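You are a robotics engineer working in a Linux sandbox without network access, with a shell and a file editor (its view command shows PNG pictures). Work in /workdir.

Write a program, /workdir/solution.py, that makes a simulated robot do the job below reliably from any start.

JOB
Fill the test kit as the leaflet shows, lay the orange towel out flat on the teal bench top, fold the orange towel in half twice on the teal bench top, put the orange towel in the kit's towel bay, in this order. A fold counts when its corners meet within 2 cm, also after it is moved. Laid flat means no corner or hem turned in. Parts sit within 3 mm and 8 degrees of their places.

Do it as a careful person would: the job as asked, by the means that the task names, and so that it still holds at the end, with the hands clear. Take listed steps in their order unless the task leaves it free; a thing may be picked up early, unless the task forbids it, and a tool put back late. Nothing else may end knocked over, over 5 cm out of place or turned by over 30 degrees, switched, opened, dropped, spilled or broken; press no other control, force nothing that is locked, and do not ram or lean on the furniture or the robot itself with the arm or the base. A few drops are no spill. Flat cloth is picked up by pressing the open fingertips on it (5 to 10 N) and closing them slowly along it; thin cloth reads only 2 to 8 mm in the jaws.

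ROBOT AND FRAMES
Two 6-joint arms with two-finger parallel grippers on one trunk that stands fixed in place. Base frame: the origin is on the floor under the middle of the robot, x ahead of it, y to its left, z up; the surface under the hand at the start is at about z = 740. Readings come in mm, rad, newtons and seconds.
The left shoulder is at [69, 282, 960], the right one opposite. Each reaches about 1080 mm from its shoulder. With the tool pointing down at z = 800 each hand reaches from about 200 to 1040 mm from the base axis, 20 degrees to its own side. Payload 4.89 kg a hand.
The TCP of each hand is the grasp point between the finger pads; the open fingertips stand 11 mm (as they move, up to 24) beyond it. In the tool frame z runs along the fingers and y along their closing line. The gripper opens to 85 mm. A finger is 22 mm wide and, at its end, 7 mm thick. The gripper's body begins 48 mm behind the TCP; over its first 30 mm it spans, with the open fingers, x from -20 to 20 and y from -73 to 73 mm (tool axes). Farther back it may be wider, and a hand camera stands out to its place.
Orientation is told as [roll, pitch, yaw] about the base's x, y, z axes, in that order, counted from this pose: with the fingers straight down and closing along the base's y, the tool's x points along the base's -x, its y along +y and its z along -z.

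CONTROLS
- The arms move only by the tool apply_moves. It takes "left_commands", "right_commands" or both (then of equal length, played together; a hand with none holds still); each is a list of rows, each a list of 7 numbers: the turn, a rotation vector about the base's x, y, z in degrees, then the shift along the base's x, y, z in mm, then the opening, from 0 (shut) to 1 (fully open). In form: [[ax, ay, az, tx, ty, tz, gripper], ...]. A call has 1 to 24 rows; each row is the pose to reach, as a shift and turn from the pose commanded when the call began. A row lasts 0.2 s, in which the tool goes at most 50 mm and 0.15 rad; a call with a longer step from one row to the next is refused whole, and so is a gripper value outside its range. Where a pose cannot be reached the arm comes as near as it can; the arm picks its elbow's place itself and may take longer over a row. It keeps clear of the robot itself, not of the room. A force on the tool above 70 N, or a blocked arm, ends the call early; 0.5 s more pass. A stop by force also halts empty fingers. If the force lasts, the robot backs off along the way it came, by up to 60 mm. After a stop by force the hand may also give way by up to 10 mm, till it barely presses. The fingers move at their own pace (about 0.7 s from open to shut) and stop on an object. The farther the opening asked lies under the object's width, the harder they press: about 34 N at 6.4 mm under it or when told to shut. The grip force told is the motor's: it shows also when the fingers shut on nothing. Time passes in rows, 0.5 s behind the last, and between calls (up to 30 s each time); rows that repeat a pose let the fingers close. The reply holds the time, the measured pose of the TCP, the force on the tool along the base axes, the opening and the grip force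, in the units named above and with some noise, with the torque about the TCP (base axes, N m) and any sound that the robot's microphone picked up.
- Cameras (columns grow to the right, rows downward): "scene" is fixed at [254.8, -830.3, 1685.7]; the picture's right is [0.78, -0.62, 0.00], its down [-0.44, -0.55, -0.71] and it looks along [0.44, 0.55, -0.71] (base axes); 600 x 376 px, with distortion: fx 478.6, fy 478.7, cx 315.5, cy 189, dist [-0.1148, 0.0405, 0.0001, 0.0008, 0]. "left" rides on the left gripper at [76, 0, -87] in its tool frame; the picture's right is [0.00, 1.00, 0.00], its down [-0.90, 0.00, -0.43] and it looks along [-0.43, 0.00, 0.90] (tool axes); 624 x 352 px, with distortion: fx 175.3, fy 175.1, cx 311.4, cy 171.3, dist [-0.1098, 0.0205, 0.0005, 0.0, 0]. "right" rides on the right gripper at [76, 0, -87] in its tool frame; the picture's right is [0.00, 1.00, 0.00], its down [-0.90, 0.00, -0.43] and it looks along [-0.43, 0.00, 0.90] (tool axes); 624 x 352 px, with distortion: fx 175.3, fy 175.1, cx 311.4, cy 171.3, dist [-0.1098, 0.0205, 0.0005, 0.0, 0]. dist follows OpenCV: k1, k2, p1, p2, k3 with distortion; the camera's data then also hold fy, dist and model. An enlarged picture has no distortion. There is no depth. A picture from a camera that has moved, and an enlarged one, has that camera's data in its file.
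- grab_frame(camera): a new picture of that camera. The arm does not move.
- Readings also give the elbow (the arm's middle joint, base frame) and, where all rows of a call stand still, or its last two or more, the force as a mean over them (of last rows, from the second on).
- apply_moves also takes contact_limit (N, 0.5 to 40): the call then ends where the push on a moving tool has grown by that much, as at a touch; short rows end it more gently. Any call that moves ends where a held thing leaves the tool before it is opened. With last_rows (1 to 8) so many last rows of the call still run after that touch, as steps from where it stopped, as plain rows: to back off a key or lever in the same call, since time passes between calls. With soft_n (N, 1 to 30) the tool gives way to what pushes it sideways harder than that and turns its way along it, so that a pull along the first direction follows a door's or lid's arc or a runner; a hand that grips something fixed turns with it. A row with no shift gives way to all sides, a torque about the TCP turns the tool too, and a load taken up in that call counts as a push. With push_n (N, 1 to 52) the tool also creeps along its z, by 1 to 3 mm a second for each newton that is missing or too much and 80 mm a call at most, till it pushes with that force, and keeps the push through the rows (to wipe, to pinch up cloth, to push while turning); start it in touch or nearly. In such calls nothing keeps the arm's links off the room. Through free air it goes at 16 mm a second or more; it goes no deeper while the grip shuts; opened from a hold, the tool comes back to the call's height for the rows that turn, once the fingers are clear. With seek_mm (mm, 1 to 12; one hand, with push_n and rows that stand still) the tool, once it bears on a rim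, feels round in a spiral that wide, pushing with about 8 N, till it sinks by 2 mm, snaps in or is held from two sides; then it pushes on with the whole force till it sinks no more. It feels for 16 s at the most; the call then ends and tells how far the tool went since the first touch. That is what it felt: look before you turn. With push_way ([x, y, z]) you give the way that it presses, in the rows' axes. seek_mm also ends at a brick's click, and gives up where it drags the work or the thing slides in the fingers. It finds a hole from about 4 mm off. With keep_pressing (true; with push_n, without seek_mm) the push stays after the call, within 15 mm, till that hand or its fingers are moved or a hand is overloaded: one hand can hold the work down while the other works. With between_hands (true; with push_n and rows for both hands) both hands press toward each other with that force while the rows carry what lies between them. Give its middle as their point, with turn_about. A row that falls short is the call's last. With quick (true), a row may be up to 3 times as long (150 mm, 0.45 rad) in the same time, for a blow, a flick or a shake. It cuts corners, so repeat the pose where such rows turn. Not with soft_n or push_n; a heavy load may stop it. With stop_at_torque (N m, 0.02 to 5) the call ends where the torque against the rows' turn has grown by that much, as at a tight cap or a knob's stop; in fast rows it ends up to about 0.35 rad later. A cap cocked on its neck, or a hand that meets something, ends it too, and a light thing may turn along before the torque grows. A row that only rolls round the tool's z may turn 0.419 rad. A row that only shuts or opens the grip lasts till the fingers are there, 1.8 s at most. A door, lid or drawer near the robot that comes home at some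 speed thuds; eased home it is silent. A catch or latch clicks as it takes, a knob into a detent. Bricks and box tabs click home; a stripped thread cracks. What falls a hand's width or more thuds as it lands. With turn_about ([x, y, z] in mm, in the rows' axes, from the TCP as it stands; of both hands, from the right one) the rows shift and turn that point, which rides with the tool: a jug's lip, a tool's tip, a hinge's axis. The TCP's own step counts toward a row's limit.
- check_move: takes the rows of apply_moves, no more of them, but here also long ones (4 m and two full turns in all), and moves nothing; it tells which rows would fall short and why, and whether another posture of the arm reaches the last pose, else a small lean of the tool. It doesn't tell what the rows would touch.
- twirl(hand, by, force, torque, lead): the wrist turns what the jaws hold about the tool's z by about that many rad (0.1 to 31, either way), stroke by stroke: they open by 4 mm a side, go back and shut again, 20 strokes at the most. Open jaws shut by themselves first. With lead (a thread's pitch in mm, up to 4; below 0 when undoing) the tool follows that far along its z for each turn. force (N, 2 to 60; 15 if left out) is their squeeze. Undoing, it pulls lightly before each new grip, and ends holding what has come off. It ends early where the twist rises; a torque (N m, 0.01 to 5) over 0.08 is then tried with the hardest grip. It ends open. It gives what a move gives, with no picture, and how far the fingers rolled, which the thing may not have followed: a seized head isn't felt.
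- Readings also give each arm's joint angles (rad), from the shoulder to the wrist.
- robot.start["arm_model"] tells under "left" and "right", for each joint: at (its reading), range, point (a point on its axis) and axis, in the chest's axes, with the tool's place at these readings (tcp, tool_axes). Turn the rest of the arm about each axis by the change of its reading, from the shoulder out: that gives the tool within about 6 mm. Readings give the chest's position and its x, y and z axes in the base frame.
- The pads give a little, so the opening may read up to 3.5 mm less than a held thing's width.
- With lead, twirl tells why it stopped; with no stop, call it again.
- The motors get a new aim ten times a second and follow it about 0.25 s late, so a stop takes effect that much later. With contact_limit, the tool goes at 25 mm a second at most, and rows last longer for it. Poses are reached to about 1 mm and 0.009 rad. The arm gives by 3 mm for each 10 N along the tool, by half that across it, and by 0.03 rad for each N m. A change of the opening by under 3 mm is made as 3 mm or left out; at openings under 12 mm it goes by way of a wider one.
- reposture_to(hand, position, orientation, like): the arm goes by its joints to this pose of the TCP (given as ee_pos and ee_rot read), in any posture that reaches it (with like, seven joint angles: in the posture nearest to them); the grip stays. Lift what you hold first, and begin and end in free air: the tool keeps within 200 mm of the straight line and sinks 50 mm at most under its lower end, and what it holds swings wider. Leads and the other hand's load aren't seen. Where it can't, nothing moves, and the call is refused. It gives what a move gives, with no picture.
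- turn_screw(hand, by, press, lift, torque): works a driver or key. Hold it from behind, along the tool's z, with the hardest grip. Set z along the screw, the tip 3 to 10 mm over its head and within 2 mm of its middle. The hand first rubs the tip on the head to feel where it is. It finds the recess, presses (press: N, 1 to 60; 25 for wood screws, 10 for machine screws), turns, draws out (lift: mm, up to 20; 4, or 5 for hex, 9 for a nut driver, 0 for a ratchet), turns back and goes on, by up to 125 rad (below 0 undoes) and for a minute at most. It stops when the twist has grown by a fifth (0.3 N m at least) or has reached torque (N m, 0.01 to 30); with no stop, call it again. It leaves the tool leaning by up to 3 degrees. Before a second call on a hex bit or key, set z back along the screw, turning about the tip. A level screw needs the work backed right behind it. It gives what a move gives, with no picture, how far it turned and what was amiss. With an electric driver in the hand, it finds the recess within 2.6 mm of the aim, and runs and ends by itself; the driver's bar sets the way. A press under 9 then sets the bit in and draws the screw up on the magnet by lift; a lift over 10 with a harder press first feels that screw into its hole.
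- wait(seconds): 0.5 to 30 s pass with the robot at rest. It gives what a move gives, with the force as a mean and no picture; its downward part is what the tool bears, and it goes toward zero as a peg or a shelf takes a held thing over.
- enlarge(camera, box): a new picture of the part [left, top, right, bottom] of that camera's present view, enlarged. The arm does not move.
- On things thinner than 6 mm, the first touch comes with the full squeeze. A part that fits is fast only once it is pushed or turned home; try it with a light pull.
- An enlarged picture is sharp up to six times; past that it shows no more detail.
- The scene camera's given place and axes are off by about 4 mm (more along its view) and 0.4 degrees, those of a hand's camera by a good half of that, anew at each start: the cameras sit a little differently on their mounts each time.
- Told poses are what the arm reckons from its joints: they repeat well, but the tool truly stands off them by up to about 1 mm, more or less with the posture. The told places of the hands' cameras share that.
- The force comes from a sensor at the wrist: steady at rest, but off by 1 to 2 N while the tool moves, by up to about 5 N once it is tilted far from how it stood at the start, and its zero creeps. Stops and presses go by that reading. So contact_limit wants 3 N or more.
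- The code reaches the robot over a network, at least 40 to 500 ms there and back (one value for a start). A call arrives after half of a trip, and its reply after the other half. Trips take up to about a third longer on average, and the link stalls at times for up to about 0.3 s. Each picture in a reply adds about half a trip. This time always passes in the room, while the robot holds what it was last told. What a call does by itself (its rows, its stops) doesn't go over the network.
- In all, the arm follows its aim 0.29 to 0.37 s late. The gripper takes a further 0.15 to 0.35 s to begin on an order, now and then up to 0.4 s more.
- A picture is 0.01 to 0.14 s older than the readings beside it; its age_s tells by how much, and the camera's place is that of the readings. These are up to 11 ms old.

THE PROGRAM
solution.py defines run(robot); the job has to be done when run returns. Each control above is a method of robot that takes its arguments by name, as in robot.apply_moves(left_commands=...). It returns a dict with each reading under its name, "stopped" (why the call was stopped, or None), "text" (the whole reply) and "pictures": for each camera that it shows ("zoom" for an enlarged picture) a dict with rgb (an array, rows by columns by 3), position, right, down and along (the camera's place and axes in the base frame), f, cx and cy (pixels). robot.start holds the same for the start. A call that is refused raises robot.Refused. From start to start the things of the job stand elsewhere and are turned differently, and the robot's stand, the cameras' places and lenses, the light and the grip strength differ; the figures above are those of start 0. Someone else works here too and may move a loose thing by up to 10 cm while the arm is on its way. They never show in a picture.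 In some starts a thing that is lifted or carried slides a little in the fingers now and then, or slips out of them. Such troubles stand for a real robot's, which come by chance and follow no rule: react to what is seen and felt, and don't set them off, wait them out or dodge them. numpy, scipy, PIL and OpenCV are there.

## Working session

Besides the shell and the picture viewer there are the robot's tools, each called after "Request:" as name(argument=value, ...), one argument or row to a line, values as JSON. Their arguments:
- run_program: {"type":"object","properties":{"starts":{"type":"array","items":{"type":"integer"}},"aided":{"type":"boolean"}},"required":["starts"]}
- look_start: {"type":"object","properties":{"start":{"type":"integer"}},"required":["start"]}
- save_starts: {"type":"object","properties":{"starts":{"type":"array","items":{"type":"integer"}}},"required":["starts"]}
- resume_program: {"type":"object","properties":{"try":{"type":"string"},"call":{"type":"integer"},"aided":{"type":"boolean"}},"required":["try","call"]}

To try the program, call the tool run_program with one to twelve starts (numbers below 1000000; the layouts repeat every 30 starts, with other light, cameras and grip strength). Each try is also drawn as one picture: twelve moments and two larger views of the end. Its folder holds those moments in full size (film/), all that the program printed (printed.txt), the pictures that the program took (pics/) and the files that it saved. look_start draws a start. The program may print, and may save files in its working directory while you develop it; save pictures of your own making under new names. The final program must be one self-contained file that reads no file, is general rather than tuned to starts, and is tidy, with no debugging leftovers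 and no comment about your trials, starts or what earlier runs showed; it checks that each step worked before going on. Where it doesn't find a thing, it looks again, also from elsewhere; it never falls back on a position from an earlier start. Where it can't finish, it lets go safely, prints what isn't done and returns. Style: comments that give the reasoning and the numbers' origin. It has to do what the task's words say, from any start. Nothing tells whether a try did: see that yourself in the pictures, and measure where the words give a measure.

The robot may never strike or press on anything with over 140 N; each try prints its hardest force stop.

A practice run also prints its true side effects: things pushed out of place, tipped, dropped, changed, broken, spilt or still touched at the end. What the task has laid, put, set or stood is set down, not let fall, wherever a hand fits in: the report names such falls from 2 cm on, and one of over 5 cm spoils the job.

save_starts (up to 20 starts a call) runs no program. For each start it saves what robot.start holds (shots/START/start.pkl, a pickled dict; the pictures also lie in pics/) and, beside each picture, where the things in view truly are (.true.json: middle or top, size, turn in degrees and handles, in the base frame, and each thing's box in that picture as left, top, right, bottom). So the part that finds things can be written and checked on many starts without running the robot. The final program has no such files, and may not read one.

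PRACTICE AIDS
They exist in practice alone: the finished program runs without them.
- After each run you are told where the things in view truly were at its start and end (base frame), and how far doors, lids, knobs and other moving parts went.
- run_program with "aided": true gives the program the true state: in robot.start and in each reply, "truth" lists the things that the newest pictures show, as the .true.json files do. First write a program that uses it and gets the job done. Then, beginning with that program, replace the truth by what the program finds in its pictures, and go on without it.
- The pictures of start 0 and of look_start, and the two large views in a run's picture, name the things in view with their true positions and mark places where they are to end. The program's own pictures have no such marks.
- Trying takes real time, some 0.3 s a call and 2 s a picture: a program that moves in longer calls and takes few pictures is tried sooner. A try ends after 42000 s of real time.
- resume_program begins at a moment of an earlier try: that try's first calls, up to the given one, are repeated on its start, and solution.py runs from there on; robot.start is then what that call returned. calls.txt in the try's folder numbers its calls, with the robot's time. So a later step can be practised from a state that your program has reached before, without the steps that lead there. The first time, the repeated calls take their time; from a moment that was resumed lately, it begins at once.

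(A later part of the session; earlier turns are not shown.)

View /workdir/out/a.png

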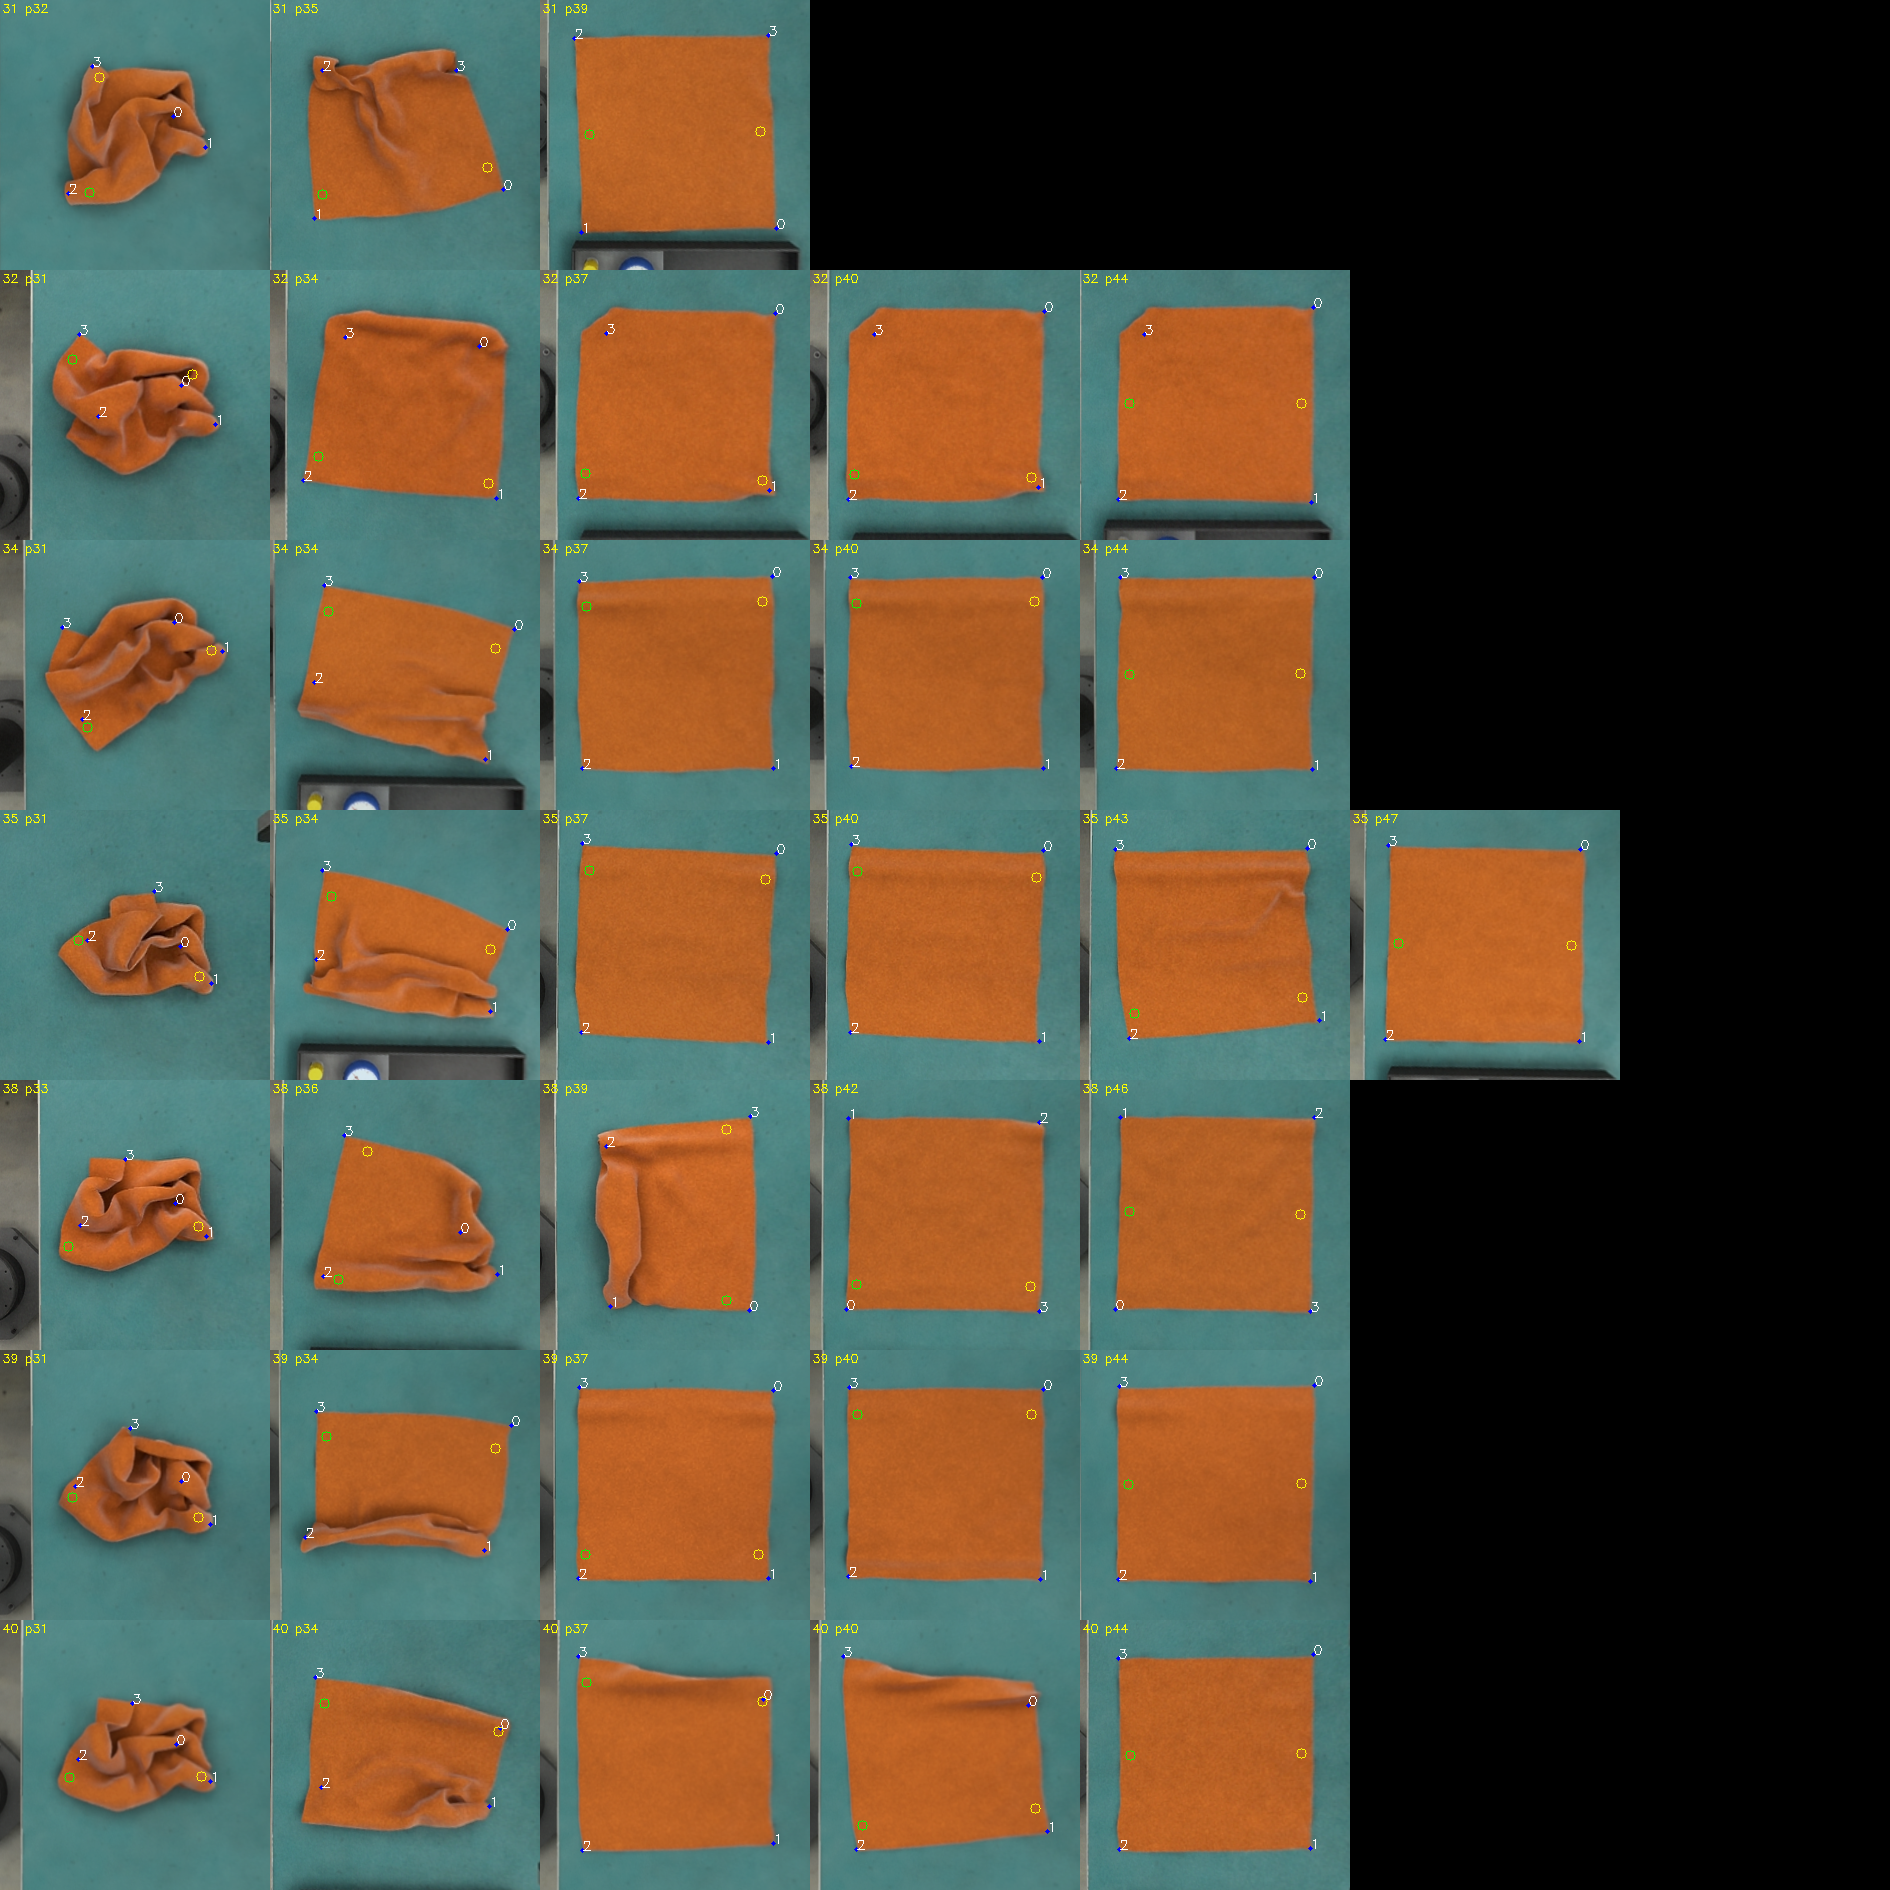

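```bash
cd /workdir && wc -l src/*.py dev/*.py
```

```text
   138 src/10_motion.py
   131 src/20_vision.py
   236 src/30_kit_vision.py
   206 src/40_kit.py
   135 src/50_towel_vision.py
   291 src/60_towel.py
    46 dev/base.py
     6 dev/build.py
    21 dev/cam.py
    13 dev/cols.py
    20 dev/dims.py
    42 dev/fitcase.py
    58 dev/harness.py
  1137 dev/lib.py
    22 dev/main_kit.py
    56 dev/mock.py
    13 dev/mont.py
    40 dev/seq.py
    26 dev/sheet.py
    13 dev/sq.py
    16 dev/t1.py
    12 dev/t2.py
    16 dev/t3.py
    18 dev/t4.py
     9 dev/t5.py
    11 dev/t6.py
    12 dev/t7.py
    10 dev/t8.py
    13 dev/t9.py
    21 dev/x0.py
    18 dev/x1.py
    36 dev/x2.py
    23 dev/x3.py
    37 dev/x4.py
    41 dev/x5.py
    45 dev/x6.py
    48 dev/x7.py
  3036 total
```

```bash
cd /workdir && cat src/60_towel.py
```

```text
# ---------------------------------------------------------------- spreading and folding the towel

TIPS_DOWN = BENCH + tip_length(0)   # the TCP's height when the shut fingertips touch the bench
SIDES = {"left": 1.0, "right": -1.0}
HEM_INSET, HEM_PINCH, WIDE_PINCH = 37.5, 50.0, 64.0
LENGTHWISE = -90.0


def spare_reach(hand, point):
    """How much farther out the arm could hold the tool upright: it swings about x = 60, y = +-420, its two long
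    links measure 813 mm together, and the wrist adds 100 mm along the arm and 127 across."""
    most = np.hypot(np.sqrt(813.0 ** 2 - (point[2] - 718.0) ** 2) + 100.0, 127.0)
    return most - np.hypot(point[0] - 60.0, point[1] - 420.0 * SIDES[hand])


def tilted(direction, angle):
    """The turn that leans an upright tool's body toward a direction."""
    return Rotation.from_rotvec(at(heading(direction + 90), 0.0) * np.radians(angle)).as_matrix()


class Hold:
    """One or two pinches on a line of the towel. turn is the direction across that line, in which they close."""

    def __init__(self, places, turn, openings, twists=None):
        self.places, self.turn, self.openings = places, turn, openings
        self.twists = twists or {h: 0.0 for h in places}
        self.hands = list(places)
        self.middle = np.mean(list(places.values()), axis=0)
        self.span = 2 * np.linalg.norm(places[self.hands[0]] - self.middle)
        # The cameras point along the line toward the right hand's end, which is away from the leaflet. Between
        # close hands there is no room for the left one.
        self.wrists = {h: -90 if h == "left" and 0 < self.span < 150 else 90 for h in places}

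    def room(self):
        return min(spare_reach(h, at(p, TIPS_DOWN + 120)) for h, p in self.places.items())

    def pose(self, hand, point, height, turn, twist=0.0, lean=0.0):
        """A hand's goal with its fingertips that high over a point, leaning toward the direction turn."""
        # check_move gave these least spans for upright hands; each degree of outward lean wins 10 mm.
        least = np.interp(turn, [-115, -90, -60, -20, 40, 90], [280, 230, 170, 105, 105, 180])
        splay = max(least - self.span, 0) / 10 if len(self.hands) == 2 else 0.0
        axes = (tilted(turn, lean) @ tilted(turn + 90 * SIDES[hand], splay)
                @ facing(min(turn + self.wrists[hand] + twist, 162)))
        return at(point, BENCH + height) - axes[:, 2] * tip_length(0), axes

    def poses(self, middle, height, turn, lean=0.0, opening=None):
        return {h: (*self.pose(h, middle + SIDES[h] * self.span / 2 * heading(turn + 90), height, turn, lean=lean),
                    opening) for h in self.hands}


class Towel:
    def __init__(self, arms, eyes, kit):
        self.arms, self.eyes, self.kit = arms, eyes, kit
        self.front = kit.case.origin[0] - 130
        self.last_seen = kit.case.origin + (50, 565)

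    def lane(self):
        """The two ends of the stretch along which the towel is trailed: beside the case, before the leaflet."""
        x, y = self.front + 182, max(self.kit.case.origin[1] + 186, -130)
        while spare_reach("left", (x + 135, y, TIPS_DOWN + 290)) < 12 and y < 0:
            y += 5
        return np.array([x, y]), np.array([x, y + 370])

    def parked(self, hand, beside):
        side = SIDES[hand]
        return np.array([450, side * max(side * beside + 330, 330), 1050])

    def travel(self, goals):
        """Takes both hands to their goals over the things on the bench. They change places along x only while
        they are well apart along y, or the forearms would cross."""
        def apart(places):
            shift = max(280 - (places["left"][1] - places["right"][1]), 0) / 2
            return {h: places[h] + (0, SIDES[h] * shift, 0) for h in HANDS}

        raised = {h: self.arms.above(h, 850) for h in HANDS}
        legs = [{h: (place, None, None) for h, place in places.items()} for places in (raised, apart(raised))]
        legs += [{h: (place, *goals[h][1:]) for h, place in apart({h: goals[h][0] for h in HANDS}).items()}, goals]
        return self.follow(legs)

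    def observe(self):
        for _ in range(3):
            post = at(self.last_seen + (15, 0), 1080)
            hand = "right" if spare_reach("right", post) > 20 else "left"
            self.travel({h: (post if h == hand else self.parked(h, post[1]), facing(), FULL_OPENING) for h in HANDS})
            view = self.eyes.look(hand, WIDE)
            shape = find_towel(view)
            if shape is None:
                raise Unfinished("the towel is not to be seen")
            self.front = find_front_edge(view) or self.front
            self.last_seen = shape.middle
            if shape.whole:
                break
        return shape

    def follow(self, stations, **settings):
        return self.arms.move(**{h: [station[h] for station in stations] for h in stations[0]}, **settings)

    def hover(self, hold):
        goals = {h: (*hold.pose(h, p, 90, hold.turn, hold.twists[h]), hold.openings[h]) for h, p in hold.places.items()}
        for h in set(HANDS) - set(goals):
            goals[h] = (self.parked(h, hold.middle[1] + 120 * SIDES[h]), facing(), None)
        return not self.travel(goals)

    def holding(self, hands):
        return all(self.arms.width(h) > 0.5 for h in hands)

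    def pinch(self, hold, thickness=2.0):
        """Pinches up a ridge with each hand; a hand that comes up empty tries again, wider."""
        def goal(hand, height, opening):
            return (*hold.pose(hand, hold.places[hand], height, hold.turn, hold.twists[hand]), opening)

        if not self.hover(hold):
            return False
        hands = hold.hands
        for wider in (0, 12, 22):
            openings = {h: min(hold.openings[h] + wider, FULL_OPENING - 1) for h in hands}
            heights = {h: thickness + 5 + tip_length(openings[h]) - tip_length(0) for h in hands}
            if wider:
                self.arms.grip(**openings)
            self.arms.move(**{h: goal(h, heights[h], openings[h]) for h in hands})
            parts = np.linspace(0, 1, int(max(openings.values()) / 7) + 2)
            self.arms.move(options={"push_n": 8},
                           **{h: [goal(h, heights[h], openings[h] * (1 - part)) for part in parts] for h in hands})
            self.arms.move(step=12, **{h: goal(h, thickness + 18, 0) for h in hands})
            hands = [h for h in hold.hands if not self.holding([h])]
            if not hands:
                return True
        self.let_go(hold.hands, WIDE_PINCH)
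        return False

    def let_go(self, hands, opening):
        self.arms.grip(**{h: opening for h in hands})
        self.lift_off(hands)

    def lift_off(self, hands):
        self.arms.move(step=25, **{h: (self.arms.above(h, TIPS_DOWN + 75), None, None) for h in hands})

    def smooth_out(self, hold, place, turn, way, height, drag=0.0, opening=WIDE_PINCH):
        """Opens the fingers while they press: the rear one stays and pins the cloth, the front one wipes it out."""
        ahead = way * heading(turn)
        self.follow([hold.poses(place + (drag * min(k, 1) + width / 2) * ahead, height, turn, opening=width)
                     for k, width in enumerate([0, *np.linspace(0, opening, 6)])], options={"push_n": PRESS})
        self.lift_off(hold.hands)

    def set_down(self, hold, end, turn, way, floor=0.0):
        """Lands the flap that hangs out of the fingers so that it points ahead, and wipes the ridge flat."""
        ahead = way * heading(turn)
        low = floor + 3 + max(self.arms.width(h) for h in hold.hands) / 2
        back, lean, drag = TOUCH
        path = [(0, low + 24, lean), (-back, low + lean / 8, lean)] + ([(-back, low, 0)] if lean else [])
        self.follow([hold.poses(end + x * ahead, z, turn, -way * a) for x, z, a in path], step=15)
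        self.peek("down")
        self.smooth_out(hold, end - back * ahead, turn, way, low, drag)

    # ------------------------------------------------------------ laying it flat

    def seat_at(self, shape, tip, inward):
        """Place, closing direction and opening for pinching the towel by a tip, closing roughly along inward."""
        if tip.square:
            across, along = sorted(tip.sides, key=lambda side: -side @ inward)
            return tip.place + across * HEM_INSET + along * 15, angle_of(across), HEM_PINCH
        return shape.seat(tip.place, inward, 20), angle_of(inward), WIDE_PINCH

    def hold_for(self, shape, edge):
        """The way for the two hands to take an edge by its ends, or None."""
        for tips in (edge.tips, edge.tips[::-1]):
            seats = {h: self.seat_at(shape, tip, -edge.outward) for h, tip in zip(HANDS, tips)}
            turn = wrapped(angle_of(seats["left"][0] - seats["right"][0]) - 90)
            hold = Hold({h: s[0] for h, s in seats.items()}, turn, {h: s[2] for h, s in seats.items()},
                        {h: wrapped(s[1] - turn, 180) for h, s in seats.items()})
            if -118 < turn <= 62 and hold.room() > 10 and hold.span > 150:
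                return hold
        return None

    def spread(self, hold, outward):
        """Lifts an edge, draws it taut and trails the towel down behind it."""
        if not self.pinch(hold):
            return
        way = np.sign(outward @ heading(hold.turn))
        start, end = self.lane()[::-int(way)]
        middle = (start + end) / 2
        hold.span = min(hold.span - 8, SIDE)
        stopped = self.follow([hold.poses(hold.middle + (middle - hold.middle) * (0.2 + 0.8 * part),
                                          130 + 170 * min(1.5 * part, 1), hold.turn + (LENGTHWISE - hold.turn) * part)
                               for part in (0, 0.33, 0.67, 1)], step=40)
        if not stopped and hold.span < SIDE - 10:
            stations = []
            for hold.span in np.arange(hold.span + 8, SIDE + 1, 8):
                stations.append(hold.poses(middle, 300, LENGTHWISE))
            self.follow(stations, options={"contact_limit": 3})
            left, right = (self.arms.position(h) + self.arms.axes(h)[:, 2] * tip_length(0) for h in HANDS)
            hold.span = np.linalg.norm(left - right) - 5
        self.peek("hanging")
        self.follow([hold.poses(start, 285, LENGTHWISE), hold.poses(end - 0.04 * (end - start), 38, LENGTHWISE)], step=35)
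        self.set_down(hold, end, LENGTHWISE, way)
        self.last_seen = end - 0.2 * (end - start)

    def drag(self, shape, tip):
        """Lifts the towel by one tip and trails it out to its length, within reach of both hands."""
        place, closing, opening = self.seat_at(shape, tip, unit(shape.middle - tip.place))
        hand = max(HANDS, key=lambda h: spare_reach(h, at(place, 900)))
        hold = Hold({hand: place}, wrapped(closing + 90, 180) - 90, {hand: opening})
        if not self.pinch(hold):
            return
        way = SIDES[hand]
        start, end = self.lane()[::-int(way)]
        other = "right" if hand == "left" else "left"
        self.arms.move(**{hand: (at(place, TIPS_DOWN + 220), None, None),
                          other: (self.parked(other, end[1]), None, None)})
        self.follow([hold.poses(start + part * (end - start), z, LENGTHWISE)
                     for part, z in ((-0.1 if hand == "left" else 0, 340), (0.96, 38))], step=40)
        self.set_down(hold, end, LENGTHWISE, way)
        self.last_seen = end - 0.35 * (end - start)

    def wipe_corner(self, quad, k):
        outward = unit(quad.outward[k - 1] + quad.outward[k])
        place = quad.corners[k] - 36 * outward
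        hand = max(HANDS, key=lambda h: spare_reach(h, at(place, 900)))
        hold = Hold({hand: place}, wrapped(angle_of(outward) + 90, 180) - 90, {hand: 0.0})
        if self.hover(hold):
            self.follow([hold.poses(place, 5, hold.turn)])
            self.smooth_out(hold, place, hold.turn, np.sign(outward @ heading(hold.turn)), 5, opening=50)

    def is_open(self, shape, quad):
        return shape.share > 0.95 and quad.lengths.min() > 0.96 * SIDE and quad.ragged < 7

    def improve(self, shape, stuck):
        def cost(edge):
            return (0.8 * max(290 - edge.length, 0) + 4 * max(edge.length - 305, 0) + 1.5 * edge.bulge + 0.3 * edge.dent
                    + sum(0 if tip.square else 35 for tip in edge.tips))

        for edge in sorted((edge for edge in shape.edges() if edge.length > 170), key=cost)[:0 if stuck else 4]:
            hold = self.hold_for(shape, edge)
            if hold is not None:
                return self.spread(hold, edge.outward)
        self.drag(shape, max(shape.tips, key=lambda tip: 60 * tip.square + np.linalg.norm(tip.place - shape.middle)))

    # ------------------------------------------------------------ folding

    def double(self, ends, opening, thickness, start, turn, way):
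        """Lifts the towel by the line between two ends, so that it hangs doubled, and trails it down from the start
        toward turn (way = 1) or the opposite direction (way = -1)."""
        left, right = ends if abs(wrapped(angle_of(ends[0] - ends[1]) - 90 - turn)) < 90 else ends[::-1]
        along = unit(left - right)
        hold = Hold({"left": left - 16 * along, "right": right + 16 * along}, wrapped(angle_of(along) - 90),
                    {h: opening for h in HANDS})
        if not self.pinch(hold, thickness):
            return False
        depth = SIDE / 2 - opening / 2
        self.follow([hold.poses(hold.middle, depth + 35, hold.turn), hold.poses(start, depth + 35, turn)], step=25)
        self.peek("hanging")
        ahead = way * heading(turn)
        low = thickness * 2 + 4 + LEAN / 8
        path = [(0, depth + 18, 0), (125, depth - 20, 0), (225, 25, LEAN), (260, low, LEAN)]
        self.follow([hold.poses(start + x * ahead, z, turn, way * lean) for x, z, lean in path], step=30)
        self.peek("down")
        self.arms.grip(**{h: 20 + 3 * thickness for h in HANDS})
        self.follow([hold.poses(start + x * ahead, low + rise, turn, way * LEAN)
                     for x, rise in ((260 + WIPE, 2), (280 + WIPE, 70))], step=20)
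        self.last_seen, self.crease = start + 200 * ahead, ahead
        return True

    def first_fold(self, quad):
        k = np.abs(quad.outward[:2] @ heading(25)).argmax()
        return self.double(quad.middles[[k, k + 2]], FOLD_PINCH, 2.0, self.lane()[1], LENGTHWISE, 1)

    def second_fold(self, quad):
        k = quad.lengths[:2].argmax()
        start = np.array([self.front + 325, quad.middles[:, 1].mean()])
        return self.double(quad.middles[[k, k + 2]], FOLD2_PINCH, 4.0, start, 0.0, -1)

    def stow(self, quad):
        k = (quad.outward @ self.crease).argmax()
        inset, opening = STOW
        hold = Hold({"right": quad.middles[k] - inset * quad.outward[k]},
                    wrapped(angle_of(quad.outward[k]) + 90) - 90, {"right": opening})
        if not self.pinch(hold, 8.0):
            return False
        case = self.kit.case
        depth = SIDE / 2 - inset - opening / 2
        end = SIDE / 4 - depth - TOUCH[0] + TOUCH[2]
        self.follow([hold.poses(hold.middle + 40 * quad.outward[k], depth + 60, hold.turn)], step=25)
        self.peek("hanging")
        turn = case.yaw + LENGTHWISE
        path = [(150, depth + 60), (120, depth + 42), (75, depth + 10), (end + 15, 42)]
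        self.follow([hold.poses(case.point(BAY_MIDDLE + (0, y)), z, turn) for y, z in path], step=25)
        self.set_down(hold, case.point(BAY_MIDDLE + (0, end)), turn, 1, floor=6.0)
        self.last_seen = case.point(BAY_MIDDLE)
        return True
```

```bash
cd /workdir && cat src/50_towel_vision.py dev/x6.py dev/harness.py
```

```text
# ---------------------------------------------------------------- seeing the towel

SIDE = 300.0     # of the square towel


class Tip:
    """A corner of the outline. sides point away from it; blunt is how far the cloth stays short of it."""

    def __init__(self, place, sides, blunt, index):
        self.place, self.sides, self.blunt, self.index = place, sides, blunt, index
        self.angle = abs(wrapped(angle_of(sides[0]) - angle_of(sides[1])))
        self.inward = unit(sides[0] + sides[1])
        self.square = abs(self.angle - 90) < 14 and blunt < 3.5


class Edge:
    """The stretch of outline from one tip to another; bulge and dent are how far it leaves their chord."""

    def __init__(self, shape, first, second):
        self.tips = first, second
        chord = second.place - first.place
        self.length, self.middle = np.linalg.norm(chord), (first.place + second.place) / 2
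        self.outward = turned(unit(chord), 90)
        path = shape.along(first.index, np.arange((second.index - first.index) % len(shape.outline)))
        offsets = (path - self.middle) @ self.outward
        self.bulge, self.dent = max(offsets.max(), 0), max(-offsets.min(), 0)
        self.hem = 0.92 * SIDE < self.length < 1.04 * SIDE and first.square and second.square and self.bulge < 12


def fit_line(points):
    """A point on the best line and its direction, from the first points toward the last."""
    middle = points.mean(0)
    direction = np.linalg.svd(points - middle, full_matrices=False)[2][0]
    return middle, direction * np.sign(direction @ (points[-1] - points[0]))


def cross(a, b):
    return a[..., 0] * b[..., 1] - a[..., 1] * b[..., 0]


def meet(first, second):
    (p, u), (q, v) = first, second
    return p + u * cross(q - p, v) / (cross(u, v) or 1e-9)


class Shape:
    """The towel's outline from above, clockwise, with a point for each mm of its length."""

    def __init__(self, plan, mask):
        self.plan, self.mask = plan, mask
        self.share = mask.sum() * plan.grain ** 2 / SIDE ** 2
        self.middle = plan.point(np.argwhere(mask).mean(0)[::-1])
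        self.whole = bool(plan.seen[cv2.dilate(mask, plan.disc(7)) > 0].all())
        ring = plan.point(max(cv2.findContours(mask, cv2.RETR_EXTERNAL, cv2.CHAIN_APPROX_NONE)[0], key=len)[:, 0])
        ring = ndimage.gaussian_filter1d(ring, 1.0, axis=0, mode="wrap")
        run = np.concatenate([[0], np.cumsum(np.linalg.norm(np.diff(ring, axis=0), axis=1))])
        self.outline = np.stack([np.interp(np.arange(run[-1]), run, ring[:, k]) for k in (0, 1)], -1)
        self.tips = self.find_tips()

    def along(self, index, steps):
        return self.outline[(index + np.asarray(steps)) % len(self.outline)]

    def find_tips(self):
        back, ahead = (np.roll(self.outline, steps, 0) - self.outline for steps in (14, -14))
        bend = 180 - np.degrees(np.arctan2(cross(back, ahead), (back * ahead).sum(1))) % 360
        tips = []
        for index in np.flatnonzero((bend > 35) & (bend == ndimage.maximum_filter1d(bend, 25, mode="wrap"))):
            lines = [fit_line(self.along(index, way * np.arange(5, 24))) for way in (-1, 1)]
            sharp = abs(cross(lines[0][1], lines[1][1])) > 0.3
            place = meet(*lines) if sharp else self.outline[index]
            blunt = np.linalg.norm(self.along(index, np.arange(-8, 9)) - place, axis=1).min()
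            tips.append(Tip(place if blunt < 6 else self.outline[index], [u for _, u in lines], blunt, index))
        return tips

    def edges(self):
        return [Edge(self, a, b) for a in self.tips for b in self.tips if a is not b]

    def farthest(self, direction):
        return self.outline[(self.outline @ direction).argmax()]

    def seat(self, point, closing, reach, breadth=10.0):
        """The place nearest to the point where a strip that long and broad each way lies on the cloth."""
        size = int(np.hypot(reach, breadth) / self.plan.grain) + 1
        offsets = np.stack(np.meshgrid(*[np.arange(-size, size + 1) * self.plan.grain] * 2), -1)
        footprint = (np.abs(offsets @ closing) <= reach) & (np.abs(cross(offsets, closing)) <= breadth)
        places = self.plan.point(np.argwhere(cv2.erode(self.mask, footprint.astype(np.uint8)))[:, ::-1])
        return places[np.linalg.norm(places - point, axis=1).argmin()] if len(places) else self.middle


class Quad:
    """The four straight sides that fit a shape best. Side k runs clockwise from corner k to corner k + 1."""

    def __init__(self, shape):
        turn = cv2.minAreaRect(shape.outline.astype(np.float32))[2]
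        ends = [(shape.outline @ heading(turn + 45 - 90 * k)).argmax() for k in range(5)]
        paths = [shape.along(a, np.arange(max((b - a) % len(shape.outline), 20))) for a, b in zip(ends, ends[1:])]
        lines = [fit_line(path[len(path) // 7:-(len(path) // 7)]) for path in paths]
        self.corners = np.array([meet(lines[k - 1], lines[k]) for k in range(4)])
        self.middles = (self.corners + np.roll(self.corners, -1, 0)) / 2
        self.lengths = np.linalg.norm(self.corners - np.roll(self.corners, -1, 0), axis=1)
        self.outward = np.array([turned(direction, 90) for _, direction in lines])
        # How far the cloth stays short of each corner, and how far any side leaves its line.
        self.blunt = np.array([np.linalg.norm(shape.outline - corner, axis=1).min() for corner in self.corners])
        self.ragged = max(np.abs(cross(path[12:-12] - point, direction)).max(initial=0)
                          for path, (point, direction) in zip(paths, lines))


def orange_mask(rgb):
    """This ratio is 0.1 where a pixel is half bench and half towel, and holds in shadows and sheen too."""
    red, green = rgb[..., 0].astype(np.float32), rgb[..., 1]
    return (red - green > 0.1 * (red + green) + 2).astype(np.uint8)


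def find_towel(view, z=BENCH + 2):
    """The largest orange patch in the view, or None."""
    plan = Plan(view, view.place[:2] - 520, view.place[:2] + 520, z, 1.0)
    mask = orange_mask(plan.rgb) & plan.seen
    count, labels = cv2.connectedComponents(cv2.morphologyEx(mask, cv2.MORPH_OPEN, plan.disc(3)))
    orange = np.bincount(labels[coloured(plan.rgb, "orange") > 0], minlength=count + 1)
    orange[0] = 0
    return Shape(plan, filled(labels == orange.argmax())) if orange.max() > 2500 else None


def find_front_edge(view):
    """The x at which the bench top begins, or None if the view does not reach that far back."""
    plan = Plan(view, view.place[:2] - (260, 330), view.place[:2] + (300, 330), BENCH, 2.0)
    teal = cv2.morphologyEx(coloured(plan.rgb, "teal") & plan.seen, cv2.MORPH_OPEN, plan.disc(11))
    first = teal.argmax(1)
    rows = np.flatnonzero(teal.any(1) & (first > 4) & plan.seen[np.arange(len(first)), first - 4])
    if len(rows) < 40:
        return None
    # Where the towel covers the edge the teal begins later, never earlier.
    return float(plan.point([np.percentile(first[rows], 15), 0])[0])
def run(robot):
    global TOUCH,PRESS,LEAN,WIPE,FOLD_PINCH,FOLD2_PINCH,STOW
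    spy,arms,eyes=rig(robot); L=layout(robot); v=L%12
    watch(Towel,'observe','spread','drag','pinch','set_down','wipe_corner','first_fold','second_fold','stow')
    watch(Kit,'calibrate','survey','approach','take','aim_at_pocket','insert','is_seated')
    def peek(self,tag):
        old=spy.tag; spy.tag='peek '+tag; eyes.look('right',[62,0,562,352]); spy.tag=old
    Towel.peek=peek
    TOUCH=[(18,0,22),(0,30,6),(10,18,14)][v%3]; PRESS=[4,7][v//6]
    LEAN,WIPE=[(0,40),(25,10)][v%2]; FOLD_PINCH=50.; FOLD2_PINCH=[54.,70.][v//2%2]
    STOW=[(37.5,54.),(45,70.)][v//3%2]
    log('variant',v,TOUCH,PRESS,'lean',LEAN,'wipe',WIPE,'fold',FOLD_PINCH,FOLD2_PINCH,'stow',STOW)
    def show(sh):
        q=Quad(sh)
        log('share',round(sh.share,3),'sides',q.lengths.round(),'blunt',q.blunt.round(1),'ragged',round(float(q.ragged),1),'front',round(T.front),[(t.place.round().tolist(),round(t.angle),round(float(t.blunt),1)) for t in sh.tips])
        return q
    try:
        arms.move(left=(np.array([480,470,1080.]),facing(),None))
        kit=Kit(arms,eyes)
        try: kit.fill()
        except Unfinished as e: print('KIT',e)
        T=Towel(arms,eyes,kit); log('lane',T.lane())
        best=0; idle=0; n=0; hist=[]; wiped=False
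        while True:
            sh=T.observe(); q=show(sh); hist.append(round(float(sh.share),2))
            if T.is_open(sh,q) or (n>=4 and sh.share>0.9):
                if q.blunt.max()>4.5 and not wiped:
                    wiped=True
                    for k in np.flatnonzero(q.blunt>4.5)[:2]: T.wipe_corner(q,k)
                    continue
                log('FLAT',n); break
            if n==5: print('not flat',hist); return
            idle=0 if sh.share>best+0.05 or sh.share>0.75 else idle+1
            best=max(best,sh.share)
            T.improve(sh,idle>=2); n+=1
            if idle>=2: best=0
        print('flat',hist)
        for step in (T.first_fold,T.second_fold,T.stow):
            ok=step(q)
            if not ok:
                q=show(T.observe()); ok=step(q)
            if not ok: print('failed',step.__name__); return
            sh=T.observe(); q=show(sh); spy.tag='close'; eyes.look('right',[237,40,387,150])
            print(q.lengths.round().astype(int).tolist())
    except Exception: log(traceback.format_exc()); print('ERR')
import time, pickle, traceback
T0=time.time()
LOG=open('log.txt','w')
np.set_printoptions(suppress=True,linewidth=200)
def log(*a): print(*a,file=LOG,flush=True)
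POSES=[708.3,569.4,613.2,551.0,532.4,542.6,513.2,668.5,668.3,642.2,671.4,671.1,548.4,668.5,572.8,657.6,535.8,579.5,684.3,544.1,622.7,686.6,664.4,541.3,530.5,558.0,551.7,552.5,651.3,538.5]
POSEY=[330.5,242.4,271.1,102.9,175.3,312.2,225.5,310.2,175.8,165.4,204.7,255.2,115.1,183.9,343.9,129.0,164.7,272.1,202.1,134.7,231.1,290.4,247.6,144.5,180.2,206.9,98.5,91.7,219.2,156.0]
def layout(robot):
    p=robot.start['left_ee_pos']; return int(np.argmin(np.hypot(np.array(POSES)-p[0],np.array(POSEY)-p[1])))
def brief(x):
    if isinstance(x,np.ndarray): return x.round(1).tolist() if x.size<13 else '[..]'
    if isinstance(x,(float,np.floating)): return round(float(x),2)
    if isinstance(x,dict): return {k:brief(v) for k,v in x.items()}
    if isinstance(x,(list,tuple)): return [brief(v) for v in x]
    if type(x).__name__=='Hold': return brief(x.places),round(x.turn),brief(x.twists),x.openings
    if isinstance(x,Part): return (x.kind,brief(x.place),x.turn)
    if x is None or isinstance(x,(int,str,bool,np.bool_,np.integer)): return x
    return type(x).__name__
class Spy:
    def __init__(s,r):
        s.r=r; s.start=r.start; s.n=0; s.truth=r.start.get('truth',[]); s.shots=[]; s.eyes=None; s.tag=''; s.t=0
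    def __getattr__(s,k):
        f=getattr(s.r,k)
        def g(**a):
            s.n+=1; return f(**a)
        return g
    def towel(s):
        t=[t for t in s.truth if t['name']=='orange towel']
        return np.array(t[0]['own_corners'],float) if t else None
    def enlarge(s,**k):
        r=s.r.enlarge(**k); s.n+=1; s.truth=r.get('truth',[])
        t=[t for t in s.truth if t['name']=='orange towel']
        s.shots.append(dict(n=s.n,hand=k['camera'],tag=s.tag,truth=s.truth,mount=s.eyes.mount[k['camera']],t=s.t))
        pickle.dump(s.shots,open('shots.pkl','wb'))
        log(f"  #{s.n} pic{len(s.shots)-1} {k['camera']}",*([np.array(t[0]['own_corners']).astype(int).tolist(),'open',t[0]['lies_open'],'top',t[0]['top_z']] if t else []))
        return r
    def apply_moves(s,**k):
        r=s.r.apply_moves(**k); s.n+=1; s.t=r['t']
        hs=[h for h in HANDS if h+'_commands' in k]
        odd=[l for l in r['text'].splitlines() if any(w in l.lower() for w in ('short','sound','reach','slid','slip'))]
        log(f"  #{s.n} t{r['t']} r{time.time()-T0:.0f} n{len(k[hs[0]+'_commands'])}",*[f"{a}={b}" for a,b in k.items() if 'commands' not in a],
            *[f"{h[0].upper()}{r[h+'_ee_pos']} F{r[h+'_force']} w{r[h+'_grip_width']}" for h in hs],(r['stopped'] or '')[:110],' '.join(odd)[:200])
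        return r
SPY=None
def watch(cls,*names):
    for n in names:
        def make(n,f):
            def g(self,*a,**k):
                log(n,*[brief(x) for x in a],brief(k) or ''); old=SPY.tag; SPY.tag=n
                r=f(self,*a,**k); SPY.tag=old
                if r is not None: log(n,'->',brief(r))
                return r
            setattr(cls,n,g)
        make(n,getattr(cls,n))
def rig(robot):
    global SPY
    SPY=Spy(robot); arms,eyes=Arms(SPY),Eyes(SPY); SPY.eyes=eyes
    return SPY,arms,eyes
```

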